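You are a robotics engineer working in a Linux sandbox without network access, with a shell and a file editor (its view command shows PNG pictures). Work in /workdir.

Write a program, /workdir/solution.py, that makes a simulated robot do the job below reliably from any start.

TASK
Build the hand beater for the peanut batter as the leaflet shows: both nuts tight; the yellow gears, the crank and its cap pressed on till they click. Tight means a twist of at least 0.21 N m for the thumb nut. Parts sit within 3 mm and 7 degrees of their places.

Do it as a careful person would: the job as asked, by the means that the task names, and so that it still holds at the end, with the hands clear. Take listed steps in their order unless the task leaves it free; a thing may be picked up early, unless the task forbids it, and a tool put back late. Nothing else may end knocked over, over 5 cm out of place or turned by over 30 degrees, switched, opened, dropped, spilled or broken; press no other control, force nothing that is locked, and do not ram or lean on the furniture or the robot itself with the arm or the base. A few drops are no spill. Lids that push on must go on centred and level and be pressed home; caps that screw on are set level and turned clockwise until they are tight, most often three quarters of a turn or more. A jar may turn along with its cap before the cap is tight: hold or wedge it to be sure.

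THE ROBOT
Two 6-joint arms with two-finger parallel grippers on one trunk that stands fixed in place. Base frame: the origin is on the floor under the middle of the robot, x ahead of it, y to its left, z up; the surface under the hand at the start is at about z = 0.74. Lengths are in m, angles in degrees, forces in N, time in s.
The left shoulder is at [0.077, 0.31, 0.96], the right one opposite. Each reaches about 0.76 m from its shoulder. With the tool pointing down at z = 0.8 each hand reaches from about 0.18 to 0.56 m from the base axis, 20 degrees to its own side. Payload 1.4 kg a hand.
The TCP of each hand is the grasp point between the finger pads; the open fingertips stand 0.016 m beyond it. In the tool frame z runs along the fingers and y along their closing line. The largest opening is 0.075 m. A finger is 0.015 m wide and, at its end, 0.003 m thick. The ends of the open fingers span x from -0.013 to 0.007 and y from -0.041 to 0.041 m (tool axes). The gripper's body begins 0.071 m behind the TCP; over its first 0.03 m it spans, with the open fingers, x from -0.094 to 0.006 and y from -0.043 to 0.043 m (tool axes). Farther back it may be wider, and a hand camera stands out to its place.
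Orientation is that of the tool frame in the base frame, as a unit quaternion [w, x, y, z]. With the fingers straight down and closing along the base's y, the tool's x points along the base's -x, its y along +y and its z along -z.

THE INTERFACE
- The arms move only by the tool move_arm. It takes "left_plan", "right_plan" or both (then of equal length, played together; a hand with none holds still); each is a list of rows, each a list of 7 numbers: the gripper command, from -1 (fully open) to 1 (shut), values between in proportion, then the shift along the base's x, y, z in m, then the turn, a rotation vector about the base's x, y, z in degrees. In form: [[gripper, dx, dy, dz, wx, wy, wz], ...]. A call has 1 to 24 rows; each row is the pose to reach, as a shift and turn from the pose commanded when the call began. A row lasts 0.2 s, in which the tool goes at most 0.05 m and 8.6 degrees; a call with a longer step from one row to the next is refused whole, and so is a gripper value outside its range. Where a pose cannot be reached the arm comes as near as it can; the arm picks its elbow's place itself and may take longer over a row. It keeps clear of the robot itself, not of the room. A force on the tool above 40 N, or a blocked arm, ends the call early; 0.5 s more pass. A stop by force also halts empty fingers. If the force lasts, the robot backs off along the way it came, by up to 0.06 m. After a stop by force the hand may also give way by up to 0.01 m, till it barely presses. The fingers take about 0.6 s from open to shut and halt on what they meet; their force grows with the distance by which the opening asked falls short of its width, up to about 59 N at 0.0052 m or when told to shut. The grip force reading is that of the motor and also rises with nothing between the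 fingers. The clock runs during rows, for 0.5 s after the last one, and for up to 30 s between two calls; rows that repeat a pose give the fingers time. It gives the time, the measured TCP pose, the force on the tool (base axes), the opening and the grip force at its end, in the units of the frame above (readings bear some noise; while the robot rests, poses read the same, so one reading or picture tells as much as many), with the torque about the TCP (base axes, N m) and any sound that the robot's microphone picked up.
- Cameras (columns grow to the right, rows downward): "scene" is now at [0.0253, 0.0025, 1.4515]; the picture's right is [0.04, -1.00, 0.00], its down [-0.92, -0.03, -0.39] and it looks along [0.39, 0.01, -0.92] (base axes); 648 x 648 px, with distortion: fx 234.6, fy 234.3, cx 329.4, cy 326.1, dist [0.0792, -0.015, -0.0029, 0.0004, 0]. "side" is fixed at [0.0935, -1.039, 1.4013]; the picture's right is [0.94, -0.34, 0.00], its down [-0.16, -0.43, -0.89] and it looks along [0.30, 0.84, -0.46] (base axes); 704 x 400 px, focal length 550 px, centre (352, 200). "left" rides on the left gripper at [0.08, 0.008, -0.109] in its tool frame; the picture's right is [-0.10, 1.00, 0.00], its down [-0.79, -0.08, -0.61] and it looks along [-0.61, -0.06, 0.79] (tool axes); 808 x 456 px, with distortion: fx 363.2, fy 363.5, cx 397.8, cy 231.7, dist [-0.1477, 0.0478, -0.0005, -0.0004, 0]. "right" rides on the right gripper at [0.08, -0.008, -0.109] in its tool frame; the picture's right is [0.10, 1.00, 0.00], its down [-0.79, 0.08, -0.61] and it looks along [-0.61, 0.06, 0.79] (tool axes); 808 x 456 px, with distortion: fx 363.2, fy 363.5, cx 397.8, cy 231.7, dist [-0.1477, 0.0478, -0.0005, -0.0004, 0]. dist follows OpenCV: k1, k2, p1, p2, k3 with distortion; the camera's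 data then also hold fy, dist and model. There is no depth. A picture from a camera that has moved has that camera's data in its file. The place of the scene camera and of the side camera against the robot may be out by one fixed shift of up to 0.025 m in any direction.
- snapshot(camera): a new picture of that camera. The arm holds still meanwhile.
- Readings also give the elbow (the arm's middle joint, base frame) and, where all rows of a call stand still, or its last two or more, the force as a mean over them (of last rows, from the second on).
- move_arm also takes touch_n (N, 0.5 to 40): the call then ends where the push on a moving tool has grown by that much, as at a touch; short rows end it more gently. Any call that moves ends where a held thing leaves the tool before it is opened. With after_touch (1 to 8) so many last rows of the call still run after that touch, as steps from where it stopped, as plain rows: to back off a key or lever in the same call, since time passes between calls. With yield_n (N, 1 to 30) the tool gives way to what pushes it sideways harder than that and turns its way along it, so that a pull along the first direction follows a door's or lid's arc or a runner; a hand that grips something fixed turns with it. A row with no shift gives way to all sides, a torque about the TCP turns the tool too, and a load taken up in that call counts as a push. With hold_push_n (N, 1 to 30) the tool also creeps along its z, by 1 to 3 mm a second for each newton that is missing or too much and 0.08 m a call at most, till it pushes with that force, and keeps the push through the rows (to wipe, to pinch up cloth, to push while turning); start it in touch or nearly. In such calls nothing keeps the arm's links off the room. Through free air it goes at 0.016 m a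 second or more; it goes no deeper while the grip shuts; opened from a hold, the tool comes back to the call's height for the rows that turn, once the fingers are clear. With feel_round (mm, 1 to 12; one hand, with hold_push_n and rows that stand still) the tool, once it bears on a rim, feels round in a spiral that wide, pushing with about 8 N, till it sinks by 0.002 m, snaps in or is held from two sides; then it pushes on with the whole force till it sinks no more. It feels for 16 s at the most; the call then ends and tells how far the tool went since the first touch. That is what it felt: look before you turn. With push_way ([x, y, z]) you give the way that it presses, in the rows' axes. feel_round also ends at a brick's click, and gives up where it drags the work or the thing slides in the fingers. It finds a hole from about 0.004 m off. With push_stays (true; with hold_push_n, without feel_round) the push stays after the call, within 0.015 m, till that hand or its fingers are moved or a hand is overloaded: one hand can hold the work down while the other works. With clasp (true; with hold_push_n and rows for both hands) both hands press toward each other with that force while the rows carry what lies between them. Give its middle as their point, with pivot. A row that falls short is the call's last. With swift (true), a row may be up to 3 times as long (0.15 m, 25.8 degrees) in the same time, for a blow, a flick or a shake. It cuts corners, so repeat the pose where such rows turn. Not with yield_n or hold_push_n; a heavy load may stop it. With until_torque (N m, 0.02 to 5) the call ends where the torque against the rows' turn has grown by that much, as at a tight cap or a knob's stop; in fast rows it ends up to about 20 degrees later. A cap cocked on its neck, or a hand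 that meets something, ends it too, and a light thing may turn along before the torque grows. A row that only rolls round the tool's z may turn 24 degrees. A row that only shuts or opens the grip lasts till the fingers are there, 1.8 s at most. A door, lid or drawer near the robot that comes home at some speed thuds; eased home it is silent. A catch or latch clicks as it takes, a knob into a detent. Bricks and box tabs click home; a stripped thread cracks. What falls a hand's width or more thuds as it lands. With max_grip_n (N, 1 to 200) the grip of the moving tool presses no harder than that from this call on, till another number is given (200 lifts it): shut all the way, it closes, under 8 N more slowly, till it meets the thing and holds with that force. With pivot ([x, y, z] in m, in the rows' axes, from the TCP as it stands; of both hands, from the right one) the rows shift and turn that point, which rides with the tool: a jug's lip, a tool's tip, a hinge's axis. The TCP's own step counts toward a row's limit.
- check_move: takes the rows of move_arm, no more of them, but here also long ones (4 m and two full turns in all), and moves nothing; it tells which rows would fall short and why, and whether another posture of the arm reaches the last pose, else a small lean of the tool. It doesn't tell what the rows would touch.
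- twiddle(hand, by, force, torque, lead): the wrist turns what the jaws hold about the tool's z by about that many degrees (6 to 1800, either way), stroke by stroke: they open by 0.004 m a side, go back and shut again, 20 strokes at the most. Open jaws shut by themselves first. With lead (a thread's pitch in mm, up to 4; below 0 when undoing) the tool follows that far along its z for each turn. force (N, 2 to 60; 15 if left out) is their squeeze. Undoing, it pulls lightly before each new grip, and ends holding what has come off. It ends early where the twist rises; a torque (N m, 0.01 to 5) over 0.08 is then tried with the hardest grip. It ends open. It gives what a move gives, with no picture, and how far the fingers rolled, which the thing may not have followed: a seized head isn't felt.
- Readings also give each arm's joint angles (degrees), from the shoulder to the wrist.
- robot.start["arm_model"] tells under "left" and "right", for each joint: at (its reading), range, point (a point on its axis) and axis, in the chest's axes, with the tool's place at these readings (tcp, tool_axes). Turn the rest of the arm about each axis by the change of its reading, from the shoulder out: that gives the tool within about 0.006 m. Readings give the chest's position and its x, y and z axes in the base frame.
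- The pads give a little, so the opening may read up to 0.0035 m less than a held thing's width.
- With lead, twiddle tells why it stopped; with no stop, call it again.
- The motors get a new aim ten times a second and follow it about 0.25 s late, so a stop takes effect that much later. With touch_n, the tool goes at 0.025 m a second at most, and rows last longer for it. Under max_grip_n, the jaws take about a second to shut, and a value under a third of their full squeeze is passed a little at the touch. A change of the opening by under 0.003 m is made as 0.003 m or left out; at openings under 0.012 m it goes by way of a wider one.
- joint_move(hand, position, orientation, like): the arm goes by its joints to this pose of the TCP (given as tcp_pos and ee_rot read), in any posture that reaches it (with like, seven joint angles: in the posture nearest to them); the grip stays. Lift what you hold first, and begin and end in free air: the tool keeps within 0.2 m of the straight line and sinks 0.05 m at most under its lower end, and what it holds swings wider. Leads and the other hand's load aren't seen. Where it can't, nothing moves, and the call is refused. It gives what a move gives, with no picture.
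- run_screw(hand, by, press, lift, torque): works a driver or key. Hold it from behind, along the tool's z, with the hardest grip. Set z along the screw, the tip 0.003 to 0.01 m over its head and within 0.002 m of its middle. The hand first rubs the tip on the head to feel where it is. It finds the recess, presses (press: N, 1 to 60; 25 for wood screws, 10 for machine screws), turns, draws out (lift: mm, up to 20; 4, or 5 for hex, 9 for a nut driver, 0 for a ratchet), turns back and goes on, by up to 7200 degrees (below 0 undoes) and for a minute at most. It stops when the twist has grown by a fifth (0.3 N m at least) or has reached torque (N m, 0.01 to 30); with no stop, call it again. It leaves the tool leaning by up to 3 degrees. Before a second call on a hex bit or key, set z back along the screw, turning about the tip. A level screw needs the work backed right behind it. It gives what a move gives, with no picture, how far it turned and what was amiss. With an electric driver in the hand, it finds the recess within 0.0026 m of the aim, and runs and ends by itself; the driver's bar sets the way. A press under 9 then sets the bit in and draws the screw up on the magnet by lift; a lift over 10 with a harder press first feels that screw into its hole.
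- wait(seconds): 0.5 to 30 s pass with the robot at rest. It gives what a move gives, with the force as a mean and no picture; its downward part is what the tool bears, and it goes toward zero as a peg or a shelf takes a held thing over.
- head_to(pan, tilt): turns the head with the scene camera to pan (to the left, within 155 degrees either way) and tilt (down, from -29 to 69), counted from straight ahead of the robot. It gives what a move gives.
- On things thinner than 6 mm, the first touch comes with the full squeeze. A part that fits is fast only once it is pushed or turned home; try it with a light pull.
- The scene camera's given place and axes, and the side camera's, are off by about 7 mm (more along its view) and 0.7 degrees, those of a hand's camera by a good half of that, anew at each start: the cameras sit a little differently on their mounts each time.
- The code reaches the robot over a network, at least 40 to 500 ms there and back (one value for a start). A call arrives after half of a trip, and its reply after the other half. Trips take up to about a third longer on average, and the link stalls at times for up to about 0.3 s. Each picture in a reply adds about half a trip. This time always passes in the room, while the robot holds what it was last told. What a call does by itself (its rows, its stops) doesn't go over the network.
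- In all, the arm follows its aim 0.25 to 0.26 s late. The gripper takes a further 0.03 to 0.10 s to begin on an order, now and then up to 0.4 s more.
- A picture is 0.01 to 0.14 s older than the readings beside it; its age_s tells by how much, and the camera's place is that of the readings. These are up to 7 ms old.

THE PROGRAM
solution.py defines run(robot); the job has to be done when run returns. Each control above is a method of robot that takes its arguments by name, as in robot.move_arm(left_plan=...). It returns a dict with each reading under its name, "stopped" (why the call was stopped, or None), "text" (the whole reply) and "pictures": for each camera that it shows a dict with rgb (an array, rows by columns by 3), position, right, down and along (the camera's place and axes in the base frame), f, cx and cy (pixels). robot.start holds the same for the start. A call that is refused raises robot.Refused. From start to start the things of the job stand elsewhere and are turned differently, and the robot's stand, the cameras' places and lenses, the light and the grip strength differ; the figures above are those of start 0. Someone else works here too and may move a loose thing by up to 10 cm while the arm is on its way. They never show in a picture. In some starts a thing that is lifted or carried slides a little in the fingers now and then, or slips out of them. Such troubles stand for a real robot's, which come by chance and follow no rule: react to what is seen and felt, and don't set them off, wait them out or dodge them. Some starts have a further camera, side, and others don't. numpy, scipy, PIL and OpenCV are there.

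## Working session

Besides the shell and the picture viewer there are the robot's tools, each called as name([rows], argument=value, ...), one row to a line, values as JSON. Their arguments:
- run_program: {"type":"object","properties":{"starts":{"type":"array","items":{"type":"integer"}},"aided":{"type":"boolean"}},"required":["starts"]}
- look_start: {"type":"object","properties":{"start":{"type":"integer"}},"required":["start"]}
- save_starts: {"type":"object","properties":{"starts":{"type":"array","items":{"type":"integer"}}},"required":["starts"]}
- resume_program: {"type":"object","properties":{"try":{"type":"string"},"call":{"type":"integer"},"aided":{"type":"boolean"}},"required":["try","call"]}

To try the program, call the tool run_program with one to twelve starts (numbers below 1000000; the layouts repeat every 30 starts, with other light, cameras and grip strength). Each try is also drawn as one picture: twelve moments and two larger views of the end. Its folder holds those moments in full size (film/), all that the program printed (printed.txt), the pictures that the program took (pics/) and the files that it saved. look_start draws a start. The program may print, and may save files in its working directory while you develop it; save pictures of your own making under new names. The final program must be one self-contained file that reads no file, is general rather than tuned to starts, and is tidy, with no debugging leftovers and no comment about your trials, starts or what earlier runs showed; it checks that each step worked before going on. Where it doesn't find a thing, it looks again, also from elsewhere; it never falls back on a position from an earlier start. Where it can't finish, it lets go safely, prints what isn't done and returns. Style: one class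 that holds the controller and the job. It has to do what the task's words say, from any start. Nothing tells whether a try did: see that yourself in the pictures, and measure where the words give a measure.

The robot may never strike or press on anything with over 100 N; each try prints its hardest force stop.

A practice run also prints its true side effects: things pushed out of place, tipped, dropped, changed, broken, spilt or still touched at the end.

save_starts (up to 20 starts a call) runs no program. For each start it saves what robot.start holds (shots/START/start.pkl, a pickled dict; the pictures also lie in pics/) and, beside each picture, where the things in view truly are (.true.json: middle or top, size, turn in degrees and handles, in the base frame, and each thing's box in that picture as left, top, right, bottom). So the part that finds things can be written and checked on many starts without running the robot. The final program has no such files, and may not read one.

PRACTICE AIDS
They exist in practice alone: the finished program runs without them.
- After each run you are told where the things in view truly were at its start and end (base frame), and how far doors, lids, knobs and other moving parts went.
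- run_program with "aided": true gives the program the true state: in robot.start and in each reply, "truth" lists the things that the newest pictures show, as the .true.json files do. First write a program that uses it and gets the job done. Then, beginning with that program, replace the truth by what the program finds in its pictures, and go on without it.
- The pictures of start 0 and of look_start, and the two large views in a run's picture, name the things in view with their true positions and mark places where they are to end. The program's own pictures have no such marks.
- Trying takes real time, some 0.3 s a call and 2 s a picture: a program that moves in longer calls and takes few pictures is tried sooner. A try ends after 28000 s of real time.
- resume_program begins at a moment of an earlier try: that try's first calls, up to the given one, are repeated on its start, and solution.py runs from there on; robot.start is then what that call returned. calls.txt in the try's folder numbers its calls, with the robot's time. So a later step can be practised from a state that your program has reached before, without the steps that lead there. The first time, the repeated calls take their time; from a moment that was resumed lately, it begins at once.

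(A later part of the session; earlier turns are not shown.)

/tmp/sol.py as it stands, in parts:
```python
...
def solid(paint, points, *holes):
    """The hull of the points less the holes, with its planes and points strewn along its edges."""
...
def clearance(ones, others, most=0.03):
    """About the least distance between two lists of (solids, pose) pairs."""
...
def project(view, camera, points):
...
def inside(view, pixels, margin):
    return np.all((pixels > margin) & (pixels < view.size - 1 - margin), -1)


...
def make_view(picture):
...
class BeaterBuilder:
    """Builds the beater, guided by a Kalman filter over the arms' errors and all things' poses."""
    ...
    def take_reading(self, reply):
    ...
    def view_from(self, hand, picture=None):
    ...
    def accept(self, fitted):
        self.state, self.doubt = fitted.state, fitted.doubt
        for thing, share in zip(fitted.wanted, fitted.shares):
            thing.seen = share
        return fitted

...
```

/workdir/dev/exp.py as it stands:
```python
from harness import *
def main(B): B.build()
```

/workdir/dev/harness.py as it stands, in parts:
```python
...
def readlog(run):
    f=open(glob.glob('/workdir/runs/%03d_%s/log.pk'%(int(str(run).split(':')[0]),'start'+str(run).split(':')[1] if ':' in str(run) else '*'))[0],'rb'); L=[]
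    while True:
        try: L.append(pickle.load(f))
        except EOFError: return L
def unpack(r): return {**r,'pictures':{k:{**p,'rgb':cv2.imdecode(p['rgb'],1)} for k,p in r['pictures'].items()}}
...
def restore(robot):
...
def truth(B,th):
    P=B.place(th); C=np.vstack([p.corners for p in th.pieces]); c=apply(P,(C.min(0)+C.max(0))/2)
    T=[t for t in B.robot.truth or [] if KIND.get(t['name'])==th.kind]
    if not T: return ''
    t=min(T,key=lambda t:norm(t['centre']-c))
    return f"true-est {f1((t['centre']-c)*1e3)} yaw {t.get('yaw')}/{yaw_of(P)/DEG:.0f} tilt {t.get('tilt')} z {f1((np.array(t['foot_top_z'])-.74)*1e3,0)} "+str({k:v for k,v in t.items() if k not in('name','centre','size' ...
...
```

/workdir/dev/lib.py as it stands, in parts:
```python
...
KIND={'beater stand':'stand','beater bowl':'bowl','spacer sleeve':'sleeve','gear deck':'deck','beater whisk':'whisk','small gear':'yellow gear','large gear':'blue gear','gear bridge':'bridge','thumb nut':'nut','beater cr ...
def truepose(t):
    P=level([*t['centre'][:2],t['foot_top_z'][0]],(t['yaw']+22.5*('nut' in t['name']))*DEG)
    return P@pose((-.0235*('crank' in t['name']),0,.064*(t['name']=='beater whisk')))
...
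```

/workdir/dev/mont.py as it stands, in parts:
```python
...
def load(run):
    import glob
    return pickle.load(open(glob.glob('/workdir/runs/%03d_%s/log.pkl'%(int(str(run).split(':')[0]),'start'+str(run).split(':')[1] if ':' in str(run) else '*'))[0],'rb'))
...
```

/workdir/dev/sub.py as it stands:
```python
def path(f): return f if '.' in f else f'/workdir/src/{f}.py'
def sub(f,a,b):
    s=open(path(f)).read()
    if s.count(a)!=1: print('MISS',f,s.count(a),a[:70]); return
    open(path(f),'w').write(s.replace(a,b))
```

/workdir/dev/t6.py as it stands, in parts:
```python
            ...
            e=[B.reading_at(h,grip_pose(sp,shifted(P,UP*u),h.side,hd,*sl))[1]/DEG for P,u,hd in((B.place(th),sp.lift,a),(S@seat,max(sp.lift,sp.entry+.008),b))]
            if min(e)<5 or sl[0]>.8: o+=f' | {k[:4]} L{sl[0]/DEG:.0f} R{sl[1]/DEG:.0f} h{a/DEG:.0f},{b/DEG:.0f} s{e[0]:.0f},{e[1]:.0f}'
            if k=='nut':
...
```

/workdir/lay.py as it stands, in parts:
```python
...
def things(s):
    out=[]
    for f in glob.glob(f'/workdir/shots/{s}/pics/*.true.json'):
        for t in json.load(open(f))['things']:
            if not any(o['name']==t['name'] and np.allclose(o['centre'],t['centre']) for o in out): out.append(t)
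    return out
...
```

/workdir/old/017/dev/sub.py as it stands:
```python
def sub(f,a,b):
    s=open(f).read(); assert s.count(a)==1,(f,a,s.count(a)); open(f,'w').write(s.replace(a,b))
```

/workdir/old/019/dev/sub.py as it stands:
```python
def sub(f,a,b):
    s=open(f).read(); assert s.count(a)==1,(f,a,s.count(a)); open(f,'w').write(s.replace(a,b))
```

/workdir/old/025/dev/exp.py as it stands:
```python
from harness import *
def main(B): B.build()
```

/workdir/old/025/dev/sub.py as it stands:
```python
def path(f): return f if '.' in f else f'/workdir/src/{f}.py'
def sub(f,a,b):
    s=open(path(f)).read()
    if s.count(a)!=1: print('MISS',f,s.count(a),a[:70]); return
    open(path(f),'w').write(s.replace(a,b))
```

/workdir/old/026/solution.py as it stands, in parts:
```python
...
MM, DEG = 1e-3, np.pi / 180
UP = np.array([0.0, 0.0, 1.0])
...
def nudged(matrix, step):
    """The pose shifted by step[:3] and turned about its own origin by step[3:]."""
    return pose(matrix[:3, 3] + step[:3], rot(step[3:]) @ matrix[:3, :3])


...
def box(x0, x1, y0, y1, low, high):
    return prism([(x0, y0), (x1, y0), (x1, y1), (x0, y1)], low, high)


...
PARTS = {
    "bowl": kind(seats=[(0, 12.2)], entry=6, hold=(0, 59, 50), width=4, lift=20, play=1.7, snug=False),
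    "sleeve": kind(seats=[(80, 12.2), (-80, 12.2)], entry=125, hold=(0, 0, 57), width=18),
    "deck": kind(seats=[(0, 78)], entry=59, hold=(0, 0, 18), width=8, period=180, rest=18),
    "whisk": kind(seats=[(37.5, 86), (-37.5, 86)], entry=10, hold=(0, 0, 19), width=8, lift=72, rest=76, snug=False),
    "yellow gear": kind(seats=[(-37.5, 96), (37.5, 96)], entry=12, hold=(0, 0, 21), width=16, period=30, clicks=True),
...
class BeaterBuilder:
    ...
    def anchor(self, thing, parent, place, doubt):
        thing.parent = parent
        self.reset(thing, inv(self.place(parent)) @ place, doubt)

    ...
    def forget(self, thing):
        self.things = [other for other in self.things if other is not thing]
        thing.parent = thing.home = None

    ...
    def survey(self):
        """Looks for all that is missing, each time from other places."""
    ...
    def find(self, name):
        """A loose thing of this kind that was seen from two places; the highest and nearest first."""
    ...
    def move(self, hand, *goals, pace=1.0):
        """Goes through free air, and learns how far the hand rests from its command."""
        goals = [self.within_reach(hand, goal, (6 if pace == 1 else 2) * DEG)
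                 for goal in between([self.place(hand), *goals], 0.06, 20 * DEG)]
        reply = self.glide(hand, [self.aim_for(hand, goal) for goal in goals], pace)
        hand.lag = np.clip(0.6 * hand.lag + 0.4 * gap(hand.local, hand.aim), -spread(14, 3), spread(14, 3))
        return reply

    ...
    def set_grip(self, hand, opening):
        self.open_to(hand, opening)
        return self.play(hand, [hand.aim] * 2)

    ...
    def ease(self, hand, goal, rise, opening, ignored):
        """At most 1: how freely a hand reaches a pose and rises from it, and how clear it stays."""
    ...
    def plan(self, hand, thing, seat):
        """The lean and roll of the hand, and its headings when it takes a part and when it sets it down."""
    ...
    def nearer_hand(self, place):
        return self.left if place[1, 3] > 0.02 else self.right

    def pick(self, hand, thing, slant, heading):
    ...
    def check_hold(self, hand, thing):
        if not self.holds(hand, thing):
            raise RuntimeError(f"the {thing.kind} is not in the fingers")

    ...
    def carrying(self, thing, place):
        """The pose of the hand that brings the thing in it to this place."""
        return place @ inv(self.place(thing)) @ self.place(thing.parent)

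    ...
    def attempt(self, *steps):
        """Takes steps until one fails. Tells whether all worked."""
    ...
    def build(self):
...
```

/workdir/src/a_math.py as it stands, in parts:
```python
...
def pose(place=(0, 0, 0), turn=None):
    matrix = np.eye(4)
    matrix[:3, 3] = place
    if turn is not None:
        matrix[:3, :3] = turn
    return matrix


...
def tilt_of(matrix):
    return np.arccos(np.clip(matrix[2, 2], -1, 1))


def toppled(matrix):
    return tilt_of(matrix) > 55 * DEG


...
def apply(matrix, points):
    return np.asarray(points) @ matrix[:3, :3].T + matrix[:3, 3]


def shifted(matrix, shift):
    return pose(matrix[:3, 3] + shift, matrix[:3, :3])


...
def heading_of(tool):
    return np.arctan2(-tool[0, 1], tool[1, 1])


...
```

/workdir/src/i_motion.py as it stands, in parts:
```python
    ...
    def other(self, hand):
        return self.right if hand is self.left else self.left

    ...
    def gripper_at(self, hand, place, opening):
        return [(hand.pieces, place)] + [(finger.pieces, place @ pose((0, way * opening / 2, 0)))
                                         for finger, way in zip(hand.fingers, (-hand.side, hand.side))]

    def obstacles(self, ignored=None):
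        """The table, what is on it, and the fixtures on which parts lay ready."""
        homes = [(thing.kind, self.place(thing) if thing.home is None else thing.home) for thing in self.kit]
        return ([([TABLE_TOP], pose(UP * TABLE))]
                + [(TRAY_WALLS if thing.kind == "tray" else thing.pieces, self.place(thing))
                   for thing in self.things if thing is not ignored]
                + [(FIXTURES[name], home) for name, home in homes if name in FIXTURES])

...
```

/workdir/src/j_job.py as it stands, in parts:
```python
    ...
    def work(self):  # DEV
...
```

```bash
cd /workdir/dev && cat > /tmp/e3.py <<'E'
import sys; sys.path.insert(0,'/workdir/dev')
from sub import sub
sub('j_job','''            if racked:
                places = [thing.home]
            elif clearance(self.gripper_at(hand, lying @ hold, thing.width), [([TABLE_TOP], np.eye(4))]) > -2 * MM:
                places = [shifted(lying, spot) for spot in spots]
            else:
                continue
            for place in places:
''','''            places = [thing.home] if racked else [shifted(lying, spot) for spot in spots]
            gripper = self.gripper_at(hand, places[0] @ hold, thing.width)
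            if tilt_of(lying @ hold) < 114 * DEG or clearance(gripper, [TABLE_TOP]) < TRAY_FLOOR - 2 * MM:
                continue
            for place in places:
''')
sub('d_shapes','TABLE_TOP = solid(TEAL, box(200, 900, -800, 800, -100, 0))\n','')
sub('f_parts','TRAY_FLOOR =','TABLE_TOP = [solid(TEAL, box(200, 900, -800, 800, -100, 0))], pose(UP * TABLE)\nTRAY_FLOOR =')
sub('i_motion','''        return ([([TABLE_TOP], pose(UP * TABLE))]
                + [(TRAY_WALLS if thing.kind == "tray" else thing.pieces, self.place(thing))
                   for thing in self.things if thing is not ignored]
                + [(FIXTURES[name], home) for name, home in homes if name in FIXTURES])
''','''        return ([(TRAY_WALLS if thing.kind == "tray" else thing.pieces, self.place(thing))
                 for thing in self.things if thing is not ignored]
                + [(FIXTURES[name], home) for name, home in homes if name in FIXTURES] + [TABLE_TOP])
''')
E
python /tmp/e3.py; (timeout 500 python r3.py 1 5 whisk "yellow gear" "blue gear" sleeve > /tmp/a.txt 2>&1 & timeout 500 python r3.py 0 5 bridge nut crank cap > /tmp/b.txt 2>&1; wait; cat /tmp/a.txt /tmp/b.txt)
```

```text
whisk s14 lie85 [0.52 0.37] foot-135 | h45 l5 r-0 e0.4 > h-110 l5 r0 t85 e1.0 | h70 l55 r-0 e0.4 > h-113 l-30 r0 t0 e1.0 7s
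whisk s15 lie85 [0.54 0.29] foot-67 | h-67 l55 r-0 e0.4 > h121 l-30 r0 t0 e0.9 4s
whisk s23 lie85 [0.54 0.27] foot65 | h65 l30 r-0 e0.4 > h70 l30 r-0 t85 e1.0 | h70 l60 r-0 e0.4 > h-121 l-25 r0 t0 e0.6 8s
whisk s24 lie85 [0.53 0.38] foot3 | h3 l55 r-0 e0.4 > h120 l-30 r0 t0 e0.8 4s
whisk s9 lie85 [0.52 0.3 ] foot13 | h13 l55 r-0 e0.4 > h-120 l-30 r0 t0 e0.8 4s
yellow gear s2 lie133 [ 0.4  -0.16] foot-90 | h90 l-33 r-0 e0.9 > h-20 l55 r-0 t45 e1.0 4s
yellow gear s22 lie133 [ 0.42 -0.16] foot-160 | h20 l7 r-0 e0.8 > h80 l50 r-0 t90 e0.8 | h-100 l30 r-0 e0.5 > h130 l-38 r-0 t23 e0.4 17s
yellow gear s7 lie180 [ 0.39 -0.22] foot128 | h-62 l55 r0 e0.9 > h-100 l-34 r-10 t90 e0.4 | h80 l-15 r0 e0.5 > h10 l53 r0 t23 e1.0 15s
yellow gear s18 lie90 [ 0.36 -0.12] foot-63 | h117 l-40 r-0 e0.6 > h10 l50 r0 t0 e0.5 13s
yellow gear s25 lie180 [ 0.36 -0.12] foot-23 | h-3 l50 r0 e0.9 > h-80 l-39 r-10 t90 e0.6 | h-80 l55 r0 e0.1 > h-90 l-35 r0 t0 e0.5 25s
blue gear s28 lie90 [ 0.4  -0.18] foot-107 | h73 l-10 r-0 e1.0 > h-50 l60 r-0 t20 e1.0 8s
blue gear s20 lie117 [ 0.44 -0.13] foot168 | h-12 l-2 r-0 e0.6 > h-100 l25 r-0 t90 e0.8 | h-100 l-50 r-0 e0.9 > h-10 l40 r0 t0 e1.0 36s
blue gear s4 lie117 [ 0.43 -0.17] foot-27 | h-27 l57 r-0 e1.0 > h-90 l-50 r-0 t10 e1.0 9s
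blue gear s8 lie117 [ 0.43 -0.2 ] foot-105 | h84 l-32 r-18 e0.0 > h70 l65 r-0 t20 e1.0 10s
blue gear s5 lie90 [ 0.46 -0.17] foot-146 | h34 l-5 r-10 e0.2 > h-39 l65 r-3 t20 e1.0 5s
sleeve s28 lie90 [0.49 0.24] foot-47 | h-47 l40 r-0 e0.5 > h-90 l-50 r0 t0 e1.0 6s
sleeve s19 lie90 [0.39 0.33] foot59 | h-121 l-30 r-0 e0.8 > h-70 l60 r0 t0 e1.0 6s
sleeve s10 lie90 [0.4 0.3] foot24 | h24 l30 r-0 e0.7 > h-90 l-60 r0 t0 e1.0 6s
sleeve s19 lie90 [0.39 0.27] foot-56 | h124 l-25 r-0 e0.8 > h-70 l65 r0 t0 e1.0 6s
sleeve s0 lie90 [0.43 0.23] foot32 | h32 l55 r-0 e0.7 > h-90 l-35 r0 t0 e1.0 5s
bridge s25 lie180 [ 0.52 -0.16] foot-84 | h96 l-40 r-0 e1.0 > h100 l55 r-0 t85 e0.2 | h-80 l30 r-0 e0.7 > h-50 l-40 r-0 t15 e0.4 29s
bridge s5 lie180 [ 0.52 -0.19] foot62 | h62 l55 r-0 e1.0 > h-80 l-40 r-0 t85 e0.7 | h-80 l30 r-0 e0.7 > h100 l-40 r-0 t15 e1.0 27s
bridge s12 lie85 [ 0.49 -0.26] foot-69 | h-69 l45 r-0 e0.4 > h-90 l-40 r0 t0 e0.7 9s
bridge s20 lie85 [ 0.54 -0.14] foot69 | h69 l30 r-0 e0.7 > h-90 l-40 r-0 t15 e0.7 16s
bridge s14 lie180 [ 0.45 -0.19] foot-177 | h3 l55 r-0 e1.0 > h-70 l-40 r0 t85 e0.5 | h-70 l40 r0 e0.5 > h-50 l-38 r0 t8 e0.4 26s
nut s4 lie180 [ 0.37 -0.29] foot-147 | h33 l55 r-0 e0.4 > h80 l-35 r-0 t90 e0.9 | h80 l55 r-0 e1.0 > h-80 l-35 r0 t0 e0.5 11s
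nut s18 lie90 [ 0.42 -0.22] foot-102 | h78 l-35 r-0 e0.7 > h40 l55 r0 t0 e0.7 3s
nut s4 lie180 [ 0.32 -0.3 ] foot112 | h-23 l-35 r-0 e-0.2 > h-85 l55 r0 t90 e0.9 | h-85 l-35 r-0 e0.8 > h45 l55 r0 t0 e0.7 11s
nut s13 lie90 [ 0.4  -0.25] foot136 | h-44 l-15 r-0 e1.0 > h40 l55 r0 t20 e0.9 2s
nut s21 lie180 [ 0.44 -0.24] foot56 | h-34 l55 r-0 e0.4 > h-70 l-35 r-0 t90 e0.7 | h-70 l50 r-0 e1.0 > h100 l-40 r0 t0 e0.6 9s
crank s1 lie89 [ 0.42 -0.17] foot60 | h60 l54 r-0 e0.3 > h-120 l-35 r0 t0 e0.4 4s
crank s25 lie89 [ 0.49 -0.25] foot-62 | h-62 l54 r-0 e0.3 > h70 l-35 r0 t0 e1.0 4s
crank s7 lie89 [ 0.48 -0.33] foot-110 | h70 l-34 r-0 e-0.0 > h-60 l55 r0 t0 e1.0 4s
crank s23 lie-89 [ 0.37 -0.2 ] foot-133 | h47 l-19 r0 e0.2 > h70 l55 r0 t15 e1.0 4s
crank s12 lie-89 [ 0.47 -0.27] foot41 | h41 l49 r0 e0.3 > h50 l-40 r0 t0 e0.3 4s
cap s19 lie180 [ 0.45 -0.27] foot-133 | h117 l-35 r-0 e0.6 > h80 l55 r0 t90 e0.8 | h80 l-40 r0 e0.7 > h20 l50 r0 t0 e0.5 13s
cap s8 lie180 [ 0.43 -0.3 ] foot-117 | h-117 l-35 r-0 e0.6 > h70 l55 r0 t90 e0.8 | h70 l-40 r0 e0.7 > h-80 l50 r0 t0 e0.5 12s
cap s28 lie180 [ 0.44 -0.26] foot99 | h99 l-35 r-0 e0.6 > h80 l55 r0 t90 e0.7 | h80 l-40 r0 e0.7 > h-80 l50 r0 t0 e0.5 12s
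cap s22 lie180 [ 0.46 -0.33] foot-98 | h92 l-35 r-0 e0.6 > h80 l55 r0 t90 e0.8 | h80 l-40 r0 e0.7 > h80 l50 r0 t0 e0.5 12s
cap s15 lie180 [ 0.49 -0.28] foot90 | h90 l-35 r-0 e0.6 > h80 l55 r0 t90 e0.7 | h80 l-40 r0 e0.7 > h-80 l50 r0 t0 e0.5 12s
```

```bash
cd /workdir/dev && cat > r4.py <<'E'
from harness import *
ims=[]
for s,cam,who in((0,'side','right'),(0,'scene','right')):
    st=pickle.load(open(f'/workdir/shots/{s}/start.pkl','rb')); B=BeaterBuilder(Rec(start=st))
    view=make_view(st['pictures'][cam]); h=getattr(B,who); Z=5
    im=cv2.resize(view.rgb,None,fx=Z,fy=Z,interpolation=cv2.INTER_CUBIC)
    c=project(view,view.told,apply(B.place(h),[0,0,-.08]))*Z
    ims.append(cv2.getRectSubPix(im,(800,800),tuple(c)))
L=readlog('25:86'); B=restore(Rec(start=unpack(L[289][2]))); out=[]
for i in range(290,330):
    n,kw,r=L[i]
    if n=='snapshot' and kw['camera']!='scene':
        c=kw['camera']; h=getattr(B,c); view=B.view_from(h,unpack(r)['pictures'][c]); B.accept(B.fit(view,B.things+B.left.fingers+B.right.fingers))
    elif n!='snapshot': B.take_reading(r)
for i in range(20,289):
    n,kw,r=L[i]
    if n=='snapshot' and kw['camera']!='scene':
        c=kw['camera']; h=getattr(B,c); view=B.view_from(h,unpack(r)['pictures'][c]); o=B.other(h)
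        p=project(view,B.place(view.camera),B.place(o.camera)[:3,3])
        if inside(view,p,35):
            im=cv2.resize(view.rgb,None,fx=2.5,fy=2.5,interpolation=cv2.INTER_CUBIC)
            for b in [o]+o.fingers:
                for pc in b.pieces:
                    if pc.paint==VAGUE:
                        for q in project(view,B.place(view.camera),apply(B.place(b),pc.spots)): cv2.circle(im,tuple(int(v) for v in (q*2.5+1)),1,(255,0,0),-1)
            out.append((abs(np.sin(heading_of(B.place(o))-heading_of(B.place(h)))),c,cv2.getRectSubPix(im,(800,800),tuple(project(view,B.place(view.camera),apply(B.place(o),[.01,0,-.08]))*2.5))[::-1,::-1]))
    elif n!='snapshot': B.take_reading(r)
ims=[max((o for o in out if o[1]==c),key=lambda o:o[0])[2] for c in('left','right') if any(o[1]==c for o in out)]+ims[:1]
cv2.imwrite('/workdir/v/a.png',cv2.resize(np.hstack(ims),None,fx=.75,fy=.75,interpolation=cv2.INTER_AREA)[:,:,::-1])
E
python r4.py
```

```text
restored /workdir/ck/289_5126.0_346.5_64.8_1003.1_530.9_-206.1_921.7.pkl [5126.   346.5   64.8 1003.1  530.9 -206.1  921.7]
```

View /workdir/v/a.png

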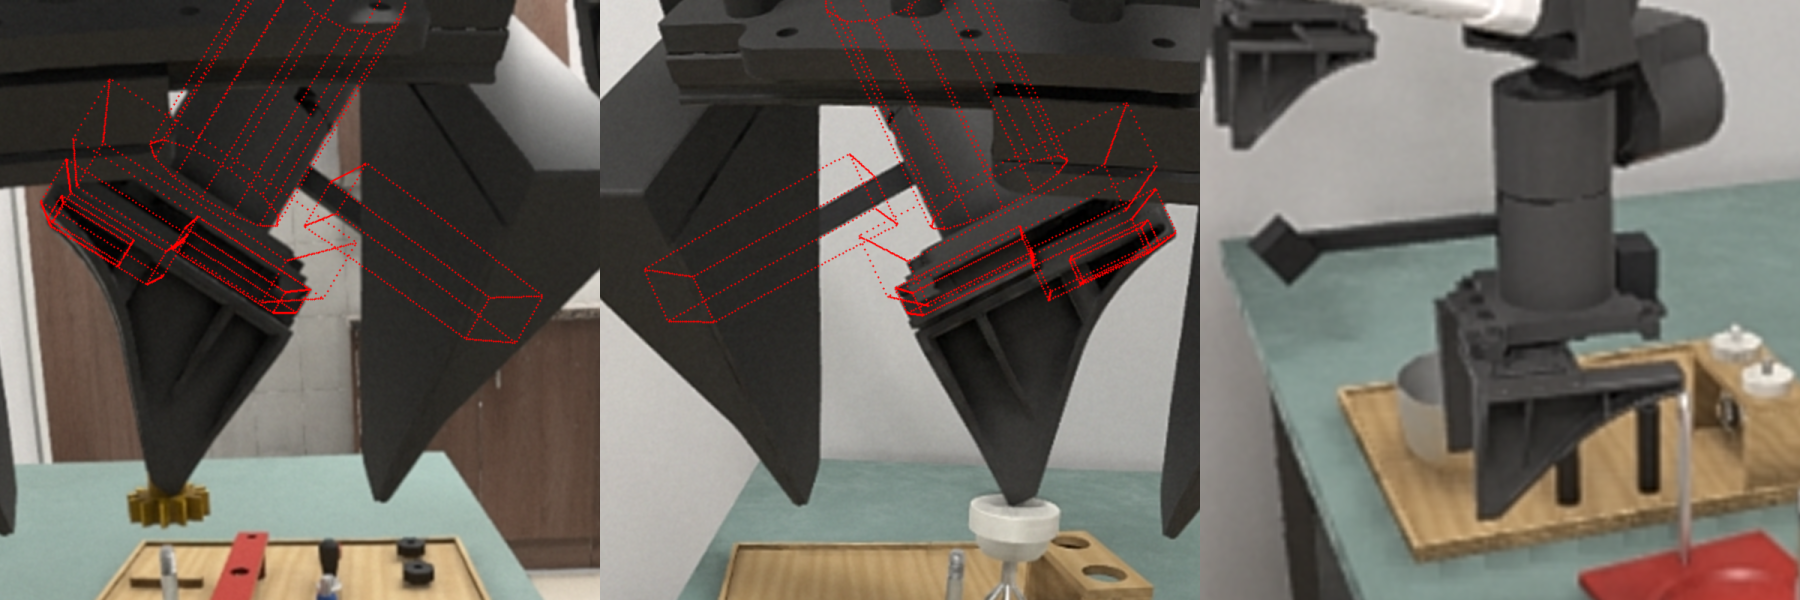

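```bash
cd /workdir/dev && cat > /tmp/e3.py <<'E'
import sys; sys.path.insert(0,'/workdir/dev')
from sub import sub
sub('d_shapes','box(0, 95, -20, 20, -135, -112)','box(0, 103, -20, 20, -135, -110)')
sub('j_job','''                self.forget(thing)
            if hand.grip == 1:''','''                self.forget(thing)
                self.survey()
            if hand.grip == 1:''')
E
python /tmp/e3.py; cat > t6b.py <<'E'
import sys,glob
if sys.argv[1]=='old':
    _g=glob.glob; glob.glob=lambda p:_g(p.replace('/workdir/src/','/workdir/old/026/src/'))
from lib import *
import io
out=sys.stdout
for s in map(int,sys.argv[2:]):
    sys.stdout=io.StringIO()
    B=BeaterBuilder(Rec(start=pickle.load(open(f'/workdir/shots/{s}/start.pkl','rb'))))
    for t in lay.things(s):
        th=[x for x in B.kit if x.kind==KIND[t['name']] and x not in B.things][0]; B.anchor(th,None,truepose(t),U); B.things.append(th); th.support=1
    B.things=[t for t in B.things if t.kind!='tray']
    for th,k,o in((B.kit[1],'bridge',(.02,-.033,-.008)),(B.kit[2],'bowl',(.005,.075,-.008))): B.anchor(th,None,B.place(B.find(k))@pose(o),U); B.things.append(th)
    S=B.place(B.stand); o=f'{s}'
    for k,sp in PARTS.items():
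        for seat in sp.seats:
            th=B.find(k); h=B.nearer_hand(B.place(th)); th.home=B.place(th)
            sl,a,b=B.plan(h,th,S@seat)
            o+=f' {k[:2]}{sl[0]/DEG:.0f}'+(f'R{sl[1]/DEG:.0f}' if sl[1] else '')+f',{a/DEG:.0f},{b/DEG:.0f}'
            B.anchor(th,B.stand,S@seat,U)
    print(o,file=out,flush=True)
E
(python t6b.py old 0 3 9 17 26 > /tmp/a.txt 2>&1 & python t6b.py new 0 3 9 17 26 > /tmp/b.txt 2>&1; wait; paste -d'\n' /tmp/a.txt /tmp/b.txt)
cat > exp_drop.py <<'E'
from harness import *
def main(B,kinds=None):
    s=int(os.getcwd().split('start')[-1]); rng=np.random.default_rng(s); todo=list(kinds or FALLEN); pick=B.pick
    def dropping(self,hand,thing,grip,width):
        pick(hand,thing,grip,width)
        if thing.kind in todo and not toppled(B.place(thing)):
            todo.remove(thing.kind)
            for _ in range(200):
                a=rng.uniform(0,6.28); big={'sleeve':20,'whisk':25,'bridge':45}.get(thing.kind,80)
                ax=np.array([np.cos(a),np.sin(a),0]) if thing.kind not in('bridge','crank') else B.place(thing)[:3,0]*rng.choice([-1,1])
                P=nudged(B.place(thing),np.r_[rng.normal(0,.012,2)-[.03*(thing.kind=='whisk'),0],rng.uniform(.03,.06),ax*rng.uniform(.6,1)*big*DEG]); G=B.carrying(thing,P)
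                if B.ease(hand,G,0,.075,B.obstacles(thing))>.9 and tilt_of(G)>115*DEG: break
            B.move(hand,shifted(B.place(hand),UP*.03),G,pace=.7); B.set_grip(hand,.075); B.take_reading(B.robot.wait(seconds=1.5)); B.move(hand,shifted(G,UP*.08)); B.set_grip(hand,0); print('== DROP',thing.kind); B.patience=18
            B.check_hold(hand,thing)
    BeaterBuilder.pick=dropping
    B.build() if B.robot.n==0 else B.work()
    for kind in list(todo):      # job stuck: try the other kinds without mounting them
        th=B.find(kind); watch=BeaterBuilder.watch; B.attempt(partial(B.mount,kind,th.spec.seats[0]))
        for _ in range(4):
            B.attempt(B.free_hands); B.survey()
            if th in B.things and not toppled(B.place(th)): print('== STANDS',kind,B.truth(th)); break
            if th in B.things: B.attempt(lambda:0,partial(B.turn_over,th))
        B.attempt(B.free_hands)
E
echo 'from exp_drop import main' > exp.py; cat ../solution.py; df -h /workdir | tail -1
```

```text
0 bo25,-0,-45 sl40,-15,-60 sl25,-15,-75 de30,15,24 wh30,-0,-30 wh30,-15,-15 ye30,15,54 ye25,15,24 bl30,15,24 br30R-10,89,98 nu35,-23,45 nu25,-23,30 cr30,15,24 ca30,-15,30
0 bo25,-0,-45 sl40,-15,-60 sl25,-15,-75 de30,15,24 wh30,-0,-30 wh30,-15,-15 ye30,15,54 ye25,15,24 bl30,15,24 br30R-10,89,98 nu35,-23,45 nu25,-23,30 cr30,15,24 ca30,-15,30
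3 bo25,-0,-45 sl25,-15,-75 sl25,-0,-75 de30,30,29 wh25,-0,-30 wh25,-0,-30 ye30,30,59 ye25,15,44 bl25,30,49 br35,90,89 nu40,23,45 nu25,-23,30 cr30,30,29 ca30,0,45
3 bo25,-0,-45 sl25,-15,-75 sl25,-0,-75 de30,30,29 wh25,-0,-30 wh25,-0,-30 ye30,30,59 ye25,15,44 bl25,30,49 br35,90,89 nu40,23,45 nu25,-23,30 cr30,30,29 ca30,0,45
9 bo25,-0,-30 sl40,-15,-60 sl25,-15,-75 de30,15,24 wh30,-0,-30 wh30,-15,-15 ye35,15,54 ye25,15,24 bl30,15,24 br25R-17,90,99 nu40,-23,45 nu25,-23,30 cr30,15,24 ca30,-15,30
9 bo25,-0,-30 sl40,-15,-60 sl25,-15,-75 de30,15,24 wh30,-0,-30 wh30,-15,-15 ye35,15,54 ye25,15,24 bl30,15,24 br25R-17,90,99 nu40,-23,45 nu25,-23,30 cr30,15,24 ca30,-15,30
17 bo25,-0,-30 sl35,-0,-60 sl25,-0,-60 de35,15,30 wh25,-0,-30 wh25,-0,-15 ye40,30,45 ye30,15,30 bl35,30,45 br35R-17,90,105 nu45,23,45 nu30,-23,30 cr35,15,30 ca35,0,45
17 bo25,-0,-30 sl35,-0,-60 sl25,-0,-60 de35,15,30 wh25,-0,-30 wh25,-0,-15 ye40,30,45 ye30,15,30 bl35,30,45 br35R-17,90,105 nu45,23,45 nu30,-23,30 cr35,15,30 ca35,0,45
26 bo25,-0,-30 sl35,-0,-45 sl25,-0,-60 de35,15,36 wh30,-0,-30 wh30,-0,-15 ye35,30,51 ye30,15,36 bl35,30,51 br40R-17,90,111 nu40,23,45 nu30,-23,30 cr35,15,36 ca35,0,45
26 bo25,-0,-30 sl35,-0,-45 sl25,-0,-60 de35,15,36 wh30,-0,-30 wh30,-0,-15 ye35,30,51 ye30,15,36 bl35,30,51 br40R-17,90,111 nu40,23,45 nu30,-23,30 cr35,15,36 ca35,0,45
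import sys; sys.path.insert(0,'/workdir/dev')
from harness import run
/dev/vda        252G   11G   71G  14% /
```

run_program(starts=[62,63], aided=true)

```text
start 62: the program ran to its end; ended at 2641 s after 1286 calls; force stops 0; side effects: none; picture: runs/027_start62/film.png
truly, at the start (base frame, m): beater stand middle [0.488, 0.082, 0.808], turned -95.0 degrees; beater bowl middle [0.418, 0.376, 0.778], turned -88.0 degrees; gear deck middle [0.607, -0.192, 0.771], turned -90.0 degrees; spacer sleeve middle [0.515, 0.274, 0.781], turned -88.0 degrees; beater whisk middle [0.604, 0.341, 0.795], turned -88.0 degrees; spacer sleeve middle [0.455, 0.272, 0.781], turned -88.0 degrees; beater whisk middle [0.605, 0.276, 0.795], turned -88.0 degrees; large gear middle [0.464, -0.126, 0.778], turned -90.0 degrees; gear bridge middle [0.532, -0.192, 0.767], turned -90.0 degrees; small gear middle [0.389, -0.116, 0.758], turned -90.0 degrees; thumb nut middle [0.388, -0.256, 0.755], turned -90.0 degrees; small gear middle [0.389, -0.186, 0.758], turned -90.0 degrees; thumb nut middle [0.388, -0.316, 0.755], turned -90.0 degrees; beater crank middle [0.463, -0.235, 0.767], turned -90.0 degrees; hub cap middle [0.463, -0.316, 0.755], turned -90.0 degrees; whisk tray middle [0.493, 0.373, 0.778], turned -88.0 degrees
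truly, at the end (base frame, m): beater stand middle [0.487, 0.081, 0.808], turned -95.0 degrees; beater bowl middle [0.488, 0.081, 0.782], turned -124.0 degrees; gear deck middle [0.487, 0.082, 0.831], turned -95.0 degrees; spacer sleeve middle [0.48, 0.002, 0.785], turned -132.0 degrees; beater whisk middle [0.491, 0.119, 0.805], turned 62.0 degrees; spacer sleeve middle [0.494, 0.161, 0.785], turned 100.0 degrees; beater whisk middle [0.483, 0.045, 0.805], turned -118.0 degrees; large gear middle [0.487, 0.081, 0.857], turned -156.0 degrees; gear bridge middle [0.487, 0.081, 0.845], turned -95.0 degrees; small gear middle [0.491, 0.119, 0.846], turned -66.0 degrees; thumb nut middle [0.48, 0.001, 0.871], turned 140.0 degrees; small gear middle [0.483, 0.045, 0.846], turned -65.0 degrees; thumb nut middle [0.494, 0.161, 0.871], turned -27.0 degrees; beater crank middle [0.485, 0.057, 0.894], turned -94.0 degrees; hub cap middle [0.487, 0.08, 0.901], turned -27.0 degrees; whisk tray middle [0.494, 0.373, 0.778], turned -89.0 degrees
real 3543 cpu 696 calls 1286 pics 396

start 63: the program ran to its end; ended at 1948 s after 659 calls; force stops 0; side effects: beat nut0 on the floor; picture: runs/027_start63/film.png
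truly, at the start (base frame, m): beater stand middle [0.459, 0.072, 0.808], turned -91.0 degrees; beater bowl middle [0.376, 0.357, 0.778], turned -90.0 degrees; gear deck middle [0.56, -0.198, 0.771], turned -90.0 degrees; spacer sleeve middle [0.471, 0.253, 0.781], turned -90.0 degrees; beater whisk middle [0.561, 0.318, 0.795], turned -90.0 degrees; spacer sleeve middle [0.411, 0.252, 0.781], turned -90.0 degrees; beater whisk middle [0.561, 0.253, 0.795], turned -90.0 degrees; large gear middle [0.417, -0.134, 0.778], turned -90.0 degrees; gear bridge middle [0.485, -0.198, 0.767], turned -90.0 degrees; small gear middle [0.342, -0.124, 0.758], turned -90.0 degrees; thumb nut middle [0.343, -0.264, 0.755], turned -90.0 degrees; small gear middle [0.342, -0.194, 0.758], turned -90.0 degrees; thumb nut middle [0.343, -0.324, 0.755], turned -90.0 degrees; beater crank middle [0.418, -0.242, 0.767], turned -90.0 degrees; hub cap middle [0.418, -0.324, 0.755], turned -90.0 degrees; whisk tray middle [0.451, 0.353, 0.778], turned -90.0 degrees
truly, at the end (base frame, m): beater stand middle [0.459, 0.072, 0.808], turned -91.0 degrees; beater bowl middle [0.459, 0.071, 0.782], turned -133.0 degrees; gear deck middle [0.56, -0.198, 0.771], turned -90.0 degrees; spacer sleeve middle [0.459, -0.008, 0.785], turned -165.0 degrees; beater whisk middle [0.56, 0.317, 0.795], turned 97.0 degrees; spacer sleeve middle [0.435, 0.199, 0.762], turned 14.0 degrees; beater whisk middle [0.561, 0.253, 0.795], turned -90.0 degrees; large gear middle [0.364, -0.149, 0.778], turned -90.0 degrees; gear bridge middle [0.48, -0.195, 0.761], turned -88.0 degrees; small gear middle [0.313, -0.118, 0.758], turned -146.0 degrees; thumb nut middle [0.449, -0.574, 0.014], turned 146.0 degrees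; small gear middle [0.342, -0.194, 0.758], turned -90.0 degrees; thumb nut middle [0.343, -0.324, 0.755], turned -90.0 degrees; beater crank middle [0.412, -0.286, 0.767], turned -21.0 degrees; hub cap middle [0.406, -0.311, 0.758], turned 9.0 degrees; gear tray middle [0.453, -0.219, 0.749], turned -90.0 degrees
real 3052 cpu 1677 calls 659 pics 270
```

```bash
cd /workdir && cat > dev/dr.sh <<'E'
grep -E "DROP|STANDS|Setback|forget|berth|held|down|confirm|Traceback|Error|built|Not done" /workdir/runs/$1/out.txt | awk '/DROP/{on=1} on{print} / down /&&!b{on=0} /berth/{b=1} / down /{b=0} !on&&/Setback|built|Not done/{print}' | grep -v "not in the fingers" | cut -c1-130 | sed -E 's/true-est //; s/yaw [^ ]* //'
E
bash dev/dr.sh 027_start62 | head -120
```

```text
== DROP sleeve
  > forget sleeve [78.7 -3.5 -137.5] tilt 0 z [8 74] 
  >89 confirm 0.51 [-8.5 -3.4 -0.4] tilt 0 z [8 74] 
  >91 confirm 0.55 [-8.6 -3.2 -0.4] tilt 0 z [8 74] 
  > forget whisk [-61.0 150.1 7.0] tilt 0 z [12 98] 
  >93 confirm 0.57 [-8.5 -3.0 -0.4] tilt 0 z [8 74] 
  >96 held sleeve [-0.3 -0.6 -0.7 0.8 -0.2 -0.0] [-8.6 -2.8 -0.8] tilt 1 z [24 91] 
  >109 down sleeve [-1.3 0.9 -0.8 -0.1 0.1 0.1] 
== DROP whisk
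  > forget whisk [23.6 -50.2 -217.0] tilt 0 z [12 98] 
  >241 confirm 0.65 [-9.2 -2.8 0.4] tilt 83 z [-6 54] 
  >243 confirm 0.65 [-9.3 -2.8 0.3] tilt 83 z [-6 54] 
  >245 confirm 0.64 [-9.2 -2.7 0.2] tilt 83 z [-6 54] 
  >248 held whisk [0.3 -0.2 -0.2 -0.5 0.6 -0.5] [-9.3 -2.5 0.3] tilt 85 z [69 128] 
   berth (array([0.42, 0.29, 0.77]), 85, -111)
  >260 down whisk [1.4 0.3 0.3 -0.2 -0.3 0.2] 
  > forget whisk [-9.4 0.2 0.1] tilt 83 z [-6 54] 
  > forget whisk [-58.1 169.2 5.7] tilt 0 z [12 98] 
  >275 confirm 0.69 [-9.7 -2.1 -1.8] tilt 83 z [-6 54] 
  >277 confirm 0.55 [-9.6 -1.7 -1.8] tilt 83 z [-6 54] 
  >280 confirm 0.54 [-12.2 4.4 -1.8] tilt 84 z [-6 54] 
  >285 held whisk [-0.6 -0.2 2.2 0.9 -1.2 0.2] [-10.8 -2.4 -4.1] tilt 84 z [71 132] 
   berth (array([0.61, 0.35, 0.82]), 0, 124)
  >300 down whisk [1.0 0.5 1.6 -0.0 -0.3 0.0] 
  > forget whisk [-6.6 -4.8 -1.6] tilt 0 z [12 98] 
  >314 confirm 0.60 [-8.7 -6.4 0.6] tilt 0 z [12 98] 
  > forget whisk [-68.7 148.5 6.2] tilt 0 z [12 98] 
  >316 confirm 0.52 [-9.2 -6.0 0.7] tilt 0 z [12 98] 
  >323 confirm 0.46 [-9.2 -5.0 0.5] tilt 0 z [12 98] 
  >326 held whisk [0.1 0.0 0.8 0.8 -1.2 -0.1] [-11.2 -5.5 1.3] tilt 1 z [87 173] 
  >338 down whisk [0.4 -0.1 -0.4 -0.2 -0.0 -0.0] 
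== DROP yellow gear
  > forget yellow gear [-45.1 -13.1 -144.2] tilt 15 z [7 36] 
  >410 confirm 0.56 [-13.6 -2.1 0.1] tilt 0 z [8 28] 
  >412 confirm 0.55 [-13.9 -2.4 0.1] tilt 0 z [8 28] 
  >414 confirm 0.50 [-14.0 -2.2 0.1] tilt 0 z [8 28] 
  >417 held yellow gear [-0.0 0.1 -1.1 -0.3 0.4 0.1] [-13.7 -1.9 0.2] tilt 1 z [26 47] 
  >428 down yellow gear [0.6 1.4 0.8 0.1 -0.1 0.2] 
== DROP blue gear
  > forget blue gear [-72.4 -56.9 -124.4] tilt 116 z [-12 61] 
  >493 confirm 0.40 [-15.1 -1.8 0.4] tilt 116 z [-12 61] 
  >495 confirm 0.27 [-15.8 -3.0 0.5] tilt 116 z [-12 61] 
  >500 confirm 0.26 [-16.5 -3.7 0.3] tilt 116 z [-12 61] 
  >503 held blue gear [1.2 -0.0 -0.7 0.5 0.1 -0.1] [-15.5 -3.9 -0.4] tilt 116 z [10 83] 
   berth (array([ 0.52, -0.31,  0.75]), 10, -111)
  >518 down blue gear [0.6 0.5 2.0 0.3 -0.1 0.2] 
  > forget blue gear [-17.5 -10.6 -0.8] tilt 0 z [8 69] 
  >532 confirm 0.53 [-15.6 -3.1 -0.4] tilt 0 z [8 69] 
  >534 confirm 0.51 [-15.8 -3.1 -0.3] tilt 0 z [8 69] 
  >538 confirm 0.50 [-15.8 -3.1 -0.3] tilt 0 z [8 69] 
  >541 held blue gear [-1.9 0.1 -0.6 -0.3 0.0 -0.3] [-16.3 -3.0 -0.4] tilt 1 z [24 85] 
  >553 down blue gear [-0.0 0.7 -0.8 -0.1 0.0 0.1] 
== DROP bridge
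  > forget bridge [-28.1 -10.4 -137.7] tilt 0 z [8 46] 
  >586 confirm 0.74 [-14.7 -3.7 0.2] tilt 0 z [8 46] 
  >588 confirm 0.66 [-14.7 -3.2 -0.2] tilt 0 z [8 46] 
  >591 confirm 0.61 [-14.7 -3.2 -0.3] tilt 0 z [8 46] 
  >594 held bridge [0.4 -0.5 -2.2 0.5 -0.1 -0.4] [-15.0 -1.1 -0.0] tilt 1 z [20 59] 
  >606 down bridge [0.2 -1.6 0.8 0.0 -0.3 0.0] 
== DROP nut
  > forget nut [-21.3 -47.1 -146.4] tilt 90 z [4 40] 
  >637 confirm 0.52 [-16.5 -2.1 -0.2] tilt 0 z [8 22] 
  >639 confirm 0.62 [-16.4 -2.1 -0.2] tilt 0 z [8 22] 
Setback: the right hand does not get to its place
  >649 confirm 0.51 [-15.8 -1.8 -0.2] tilt 0 z [8 22] 
  >651 confirm 0.52 [-15.3 -1.8 -0.2] tilt 0 z [8 22] 
  >656 confirm 0.44 [-14.2 -2.0 -0.2] tilt 0 z [8 22] 
  >659 held nut [-0.4 -0.0 0.6 0.3 -0.2 -0.3] [-16.3 -1.0 -0.3] tilt 2 z [25 40] 
  >672 down nut [-0.4 0.8 -0.4 0.0 -0.0 -0.1] 
== DROP crank
  > forget crank [-69.6 44.0 -70.4] tilt 90 z [6 29] 
  >949 confirm 0.46 [-15.1 -1.3 0.0] tilt 90 z [6 29] 
  >951 confirm 0.42 [-14.9 -1.1 0.2] tilt 90 z [6 29] 
Setback: the right hand does not get to its place
  >963 confirm 0.45 [-14.5 -2.3 -0.3] tilt 90 z [6 29] 
  >965 confirm 0.39 [-14.7 -2.0 -0.5] tilt 90 z [6 29] 
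  >973 confirm 0.25 [-15.9 0.1 -0.5] tilt 88 z [5 31] 
  > forget crank [-15.9 0.1 -0.5] tilt 88 z [5 31] 
Setback: the crank is no longer where it was seen
  >989 confirm 0.47 [-14.8 -1.0 0.2] tilt 90 z [6 29] 
  >991 confirm 0.40 [-14.9 -0.7 0.1] tilt 90 z [6 29] 
  >999 confirm 0.35 [-14.7 -1.4 -0.0] tilt 87 z [5 31] 
  >1008 held crank [1.0 0.3 0.8 -1.0 -3.7 -1.1] [-14.2 -0.3 -0.5] tilt 86 z [13 41] 
   berth (array([ 0.41, -0.31,  0.74]), 0, 69)
  >1024 down crank [3.6 -1.4 3.0 -0.3 -0.2 0.1] 
  > forget crank [-15.8 -1.7 0.2] tilt 0 z [8 46] 
  >1037 confirm 0.53 [-16.0 -1.8 0.5] tilt 0 z [8 46] 
  >1039 confirm 0.52 [-16.2 -2.2 0.5] tilt 0 z [8 46] 
  >1042 confirm 0.52 [-15.9 -1.9 0.4] tilt 0 z [8 46] 
  >1045 held crank [-1.0 0.3 -0.8 -0.7 0.5 0.7] [-15.7 -2.0 0.6] tilt 1 z [26 65] 
  >1057 down crank [-1.0 -0.4 0.7 0.1 0.1 0.1] 
== DROP cap
  > forget cap [-72.1 -15.7 -111.7] tilt 90 z [6 31] 
  >1105 confirm 0.75 [-12.3 1.1 -0.0] tilt 90 z [6 31] 
  >1107 confirm 0.58 [-11.5 1.5 0.1] tilt 90 z [6 31] 
  >1115 confirm 0.55 [-10.3 2.0 0.1] tilt 90 z [6 31] 
  >1125 held cap [-1.0 1.2 -0.3 -4.6 10.8 -3.7] [-8.1 -0.4 0.5] tilt 92 z [20 42] 
   berth (array([ 0.44, -0.31,  0.75]), 30, -113)
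  >1140 down cap [0.3 -0.2 3.3 0.0 -0.3 0.0] 
  > forget cap [-17.3 -13.7 -4.3] tilt 180 z [8 22] 
  >1155 confirm 0.59 [-15.4 -2.8 -0.3] tilt 180 z [8 22] 
  >1157 confirm 0.41 [-15.3 -2.7 -0.5] tilt 180 z [8 22] 
  >1165 confirm 0.43 [-15.1 -2.6 -0.8] tilt 180 z [8 22] 
  >1175 held cap [0.7 -0.2 -0.9 -0.5 0.8 -0.4] [-16.1 -2.9 -1.8] tilt 180 z [17 31] 
   berth (array([ 0.44, -0.31,  0.76]), 90, 89)
  >1187 down cap [-0.1 0.5 1.4 -0.1 -0.1 -0.3] 
  > forget cap [-16.5 4.2 1.5] tilt 90 z [6 31] 
  >1201 confirm nan [-14.3 -1.2 -1.9] tilt 90 z [6 31] 
  > forget cap [-14.3 -1.2 -1.9] tilt 90 z [6 31] 
Setback: the cap is no longer where it was seen
  >1220 confirm 0.67 [-15.2 -1.1 -0.1] tilt 90 z [6 31] 
  >1222 confirm 0.61 [-15.4 -1.1 0.1] tilt 90 z [6 31] 
  >1227 confirm 0.58 [-15.3 -1.0 0.2] tilt 90 z [6 31] 
  >1230 held cap [-0.2 0.2 0.0 -0.1 -0.7 0.1] [-16.0 -2.0 0.5] tilt 90 z [27 51] 
   berth (array([ 0.44, -0.31,  0.75]), 15, -80)
  >1243 down cap [1.3 0.8 2.7 0.2 -0.0 -0.3] 
  > forget cap [-15.8 1.3 -1.9] tilt 0 z [8 22] 
  >1257 confirm 0.76 [-16.6 -2.5 0.2] tilt 0 z [8 22] 
  >1259 confirm 0.68 [-17.2 -2.6 0.2] tilt 0 z [8 22] 
  >1261 confirm 0.53 [-16.4 -2.5 0.4] tilt 0 z [8 22] 
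```

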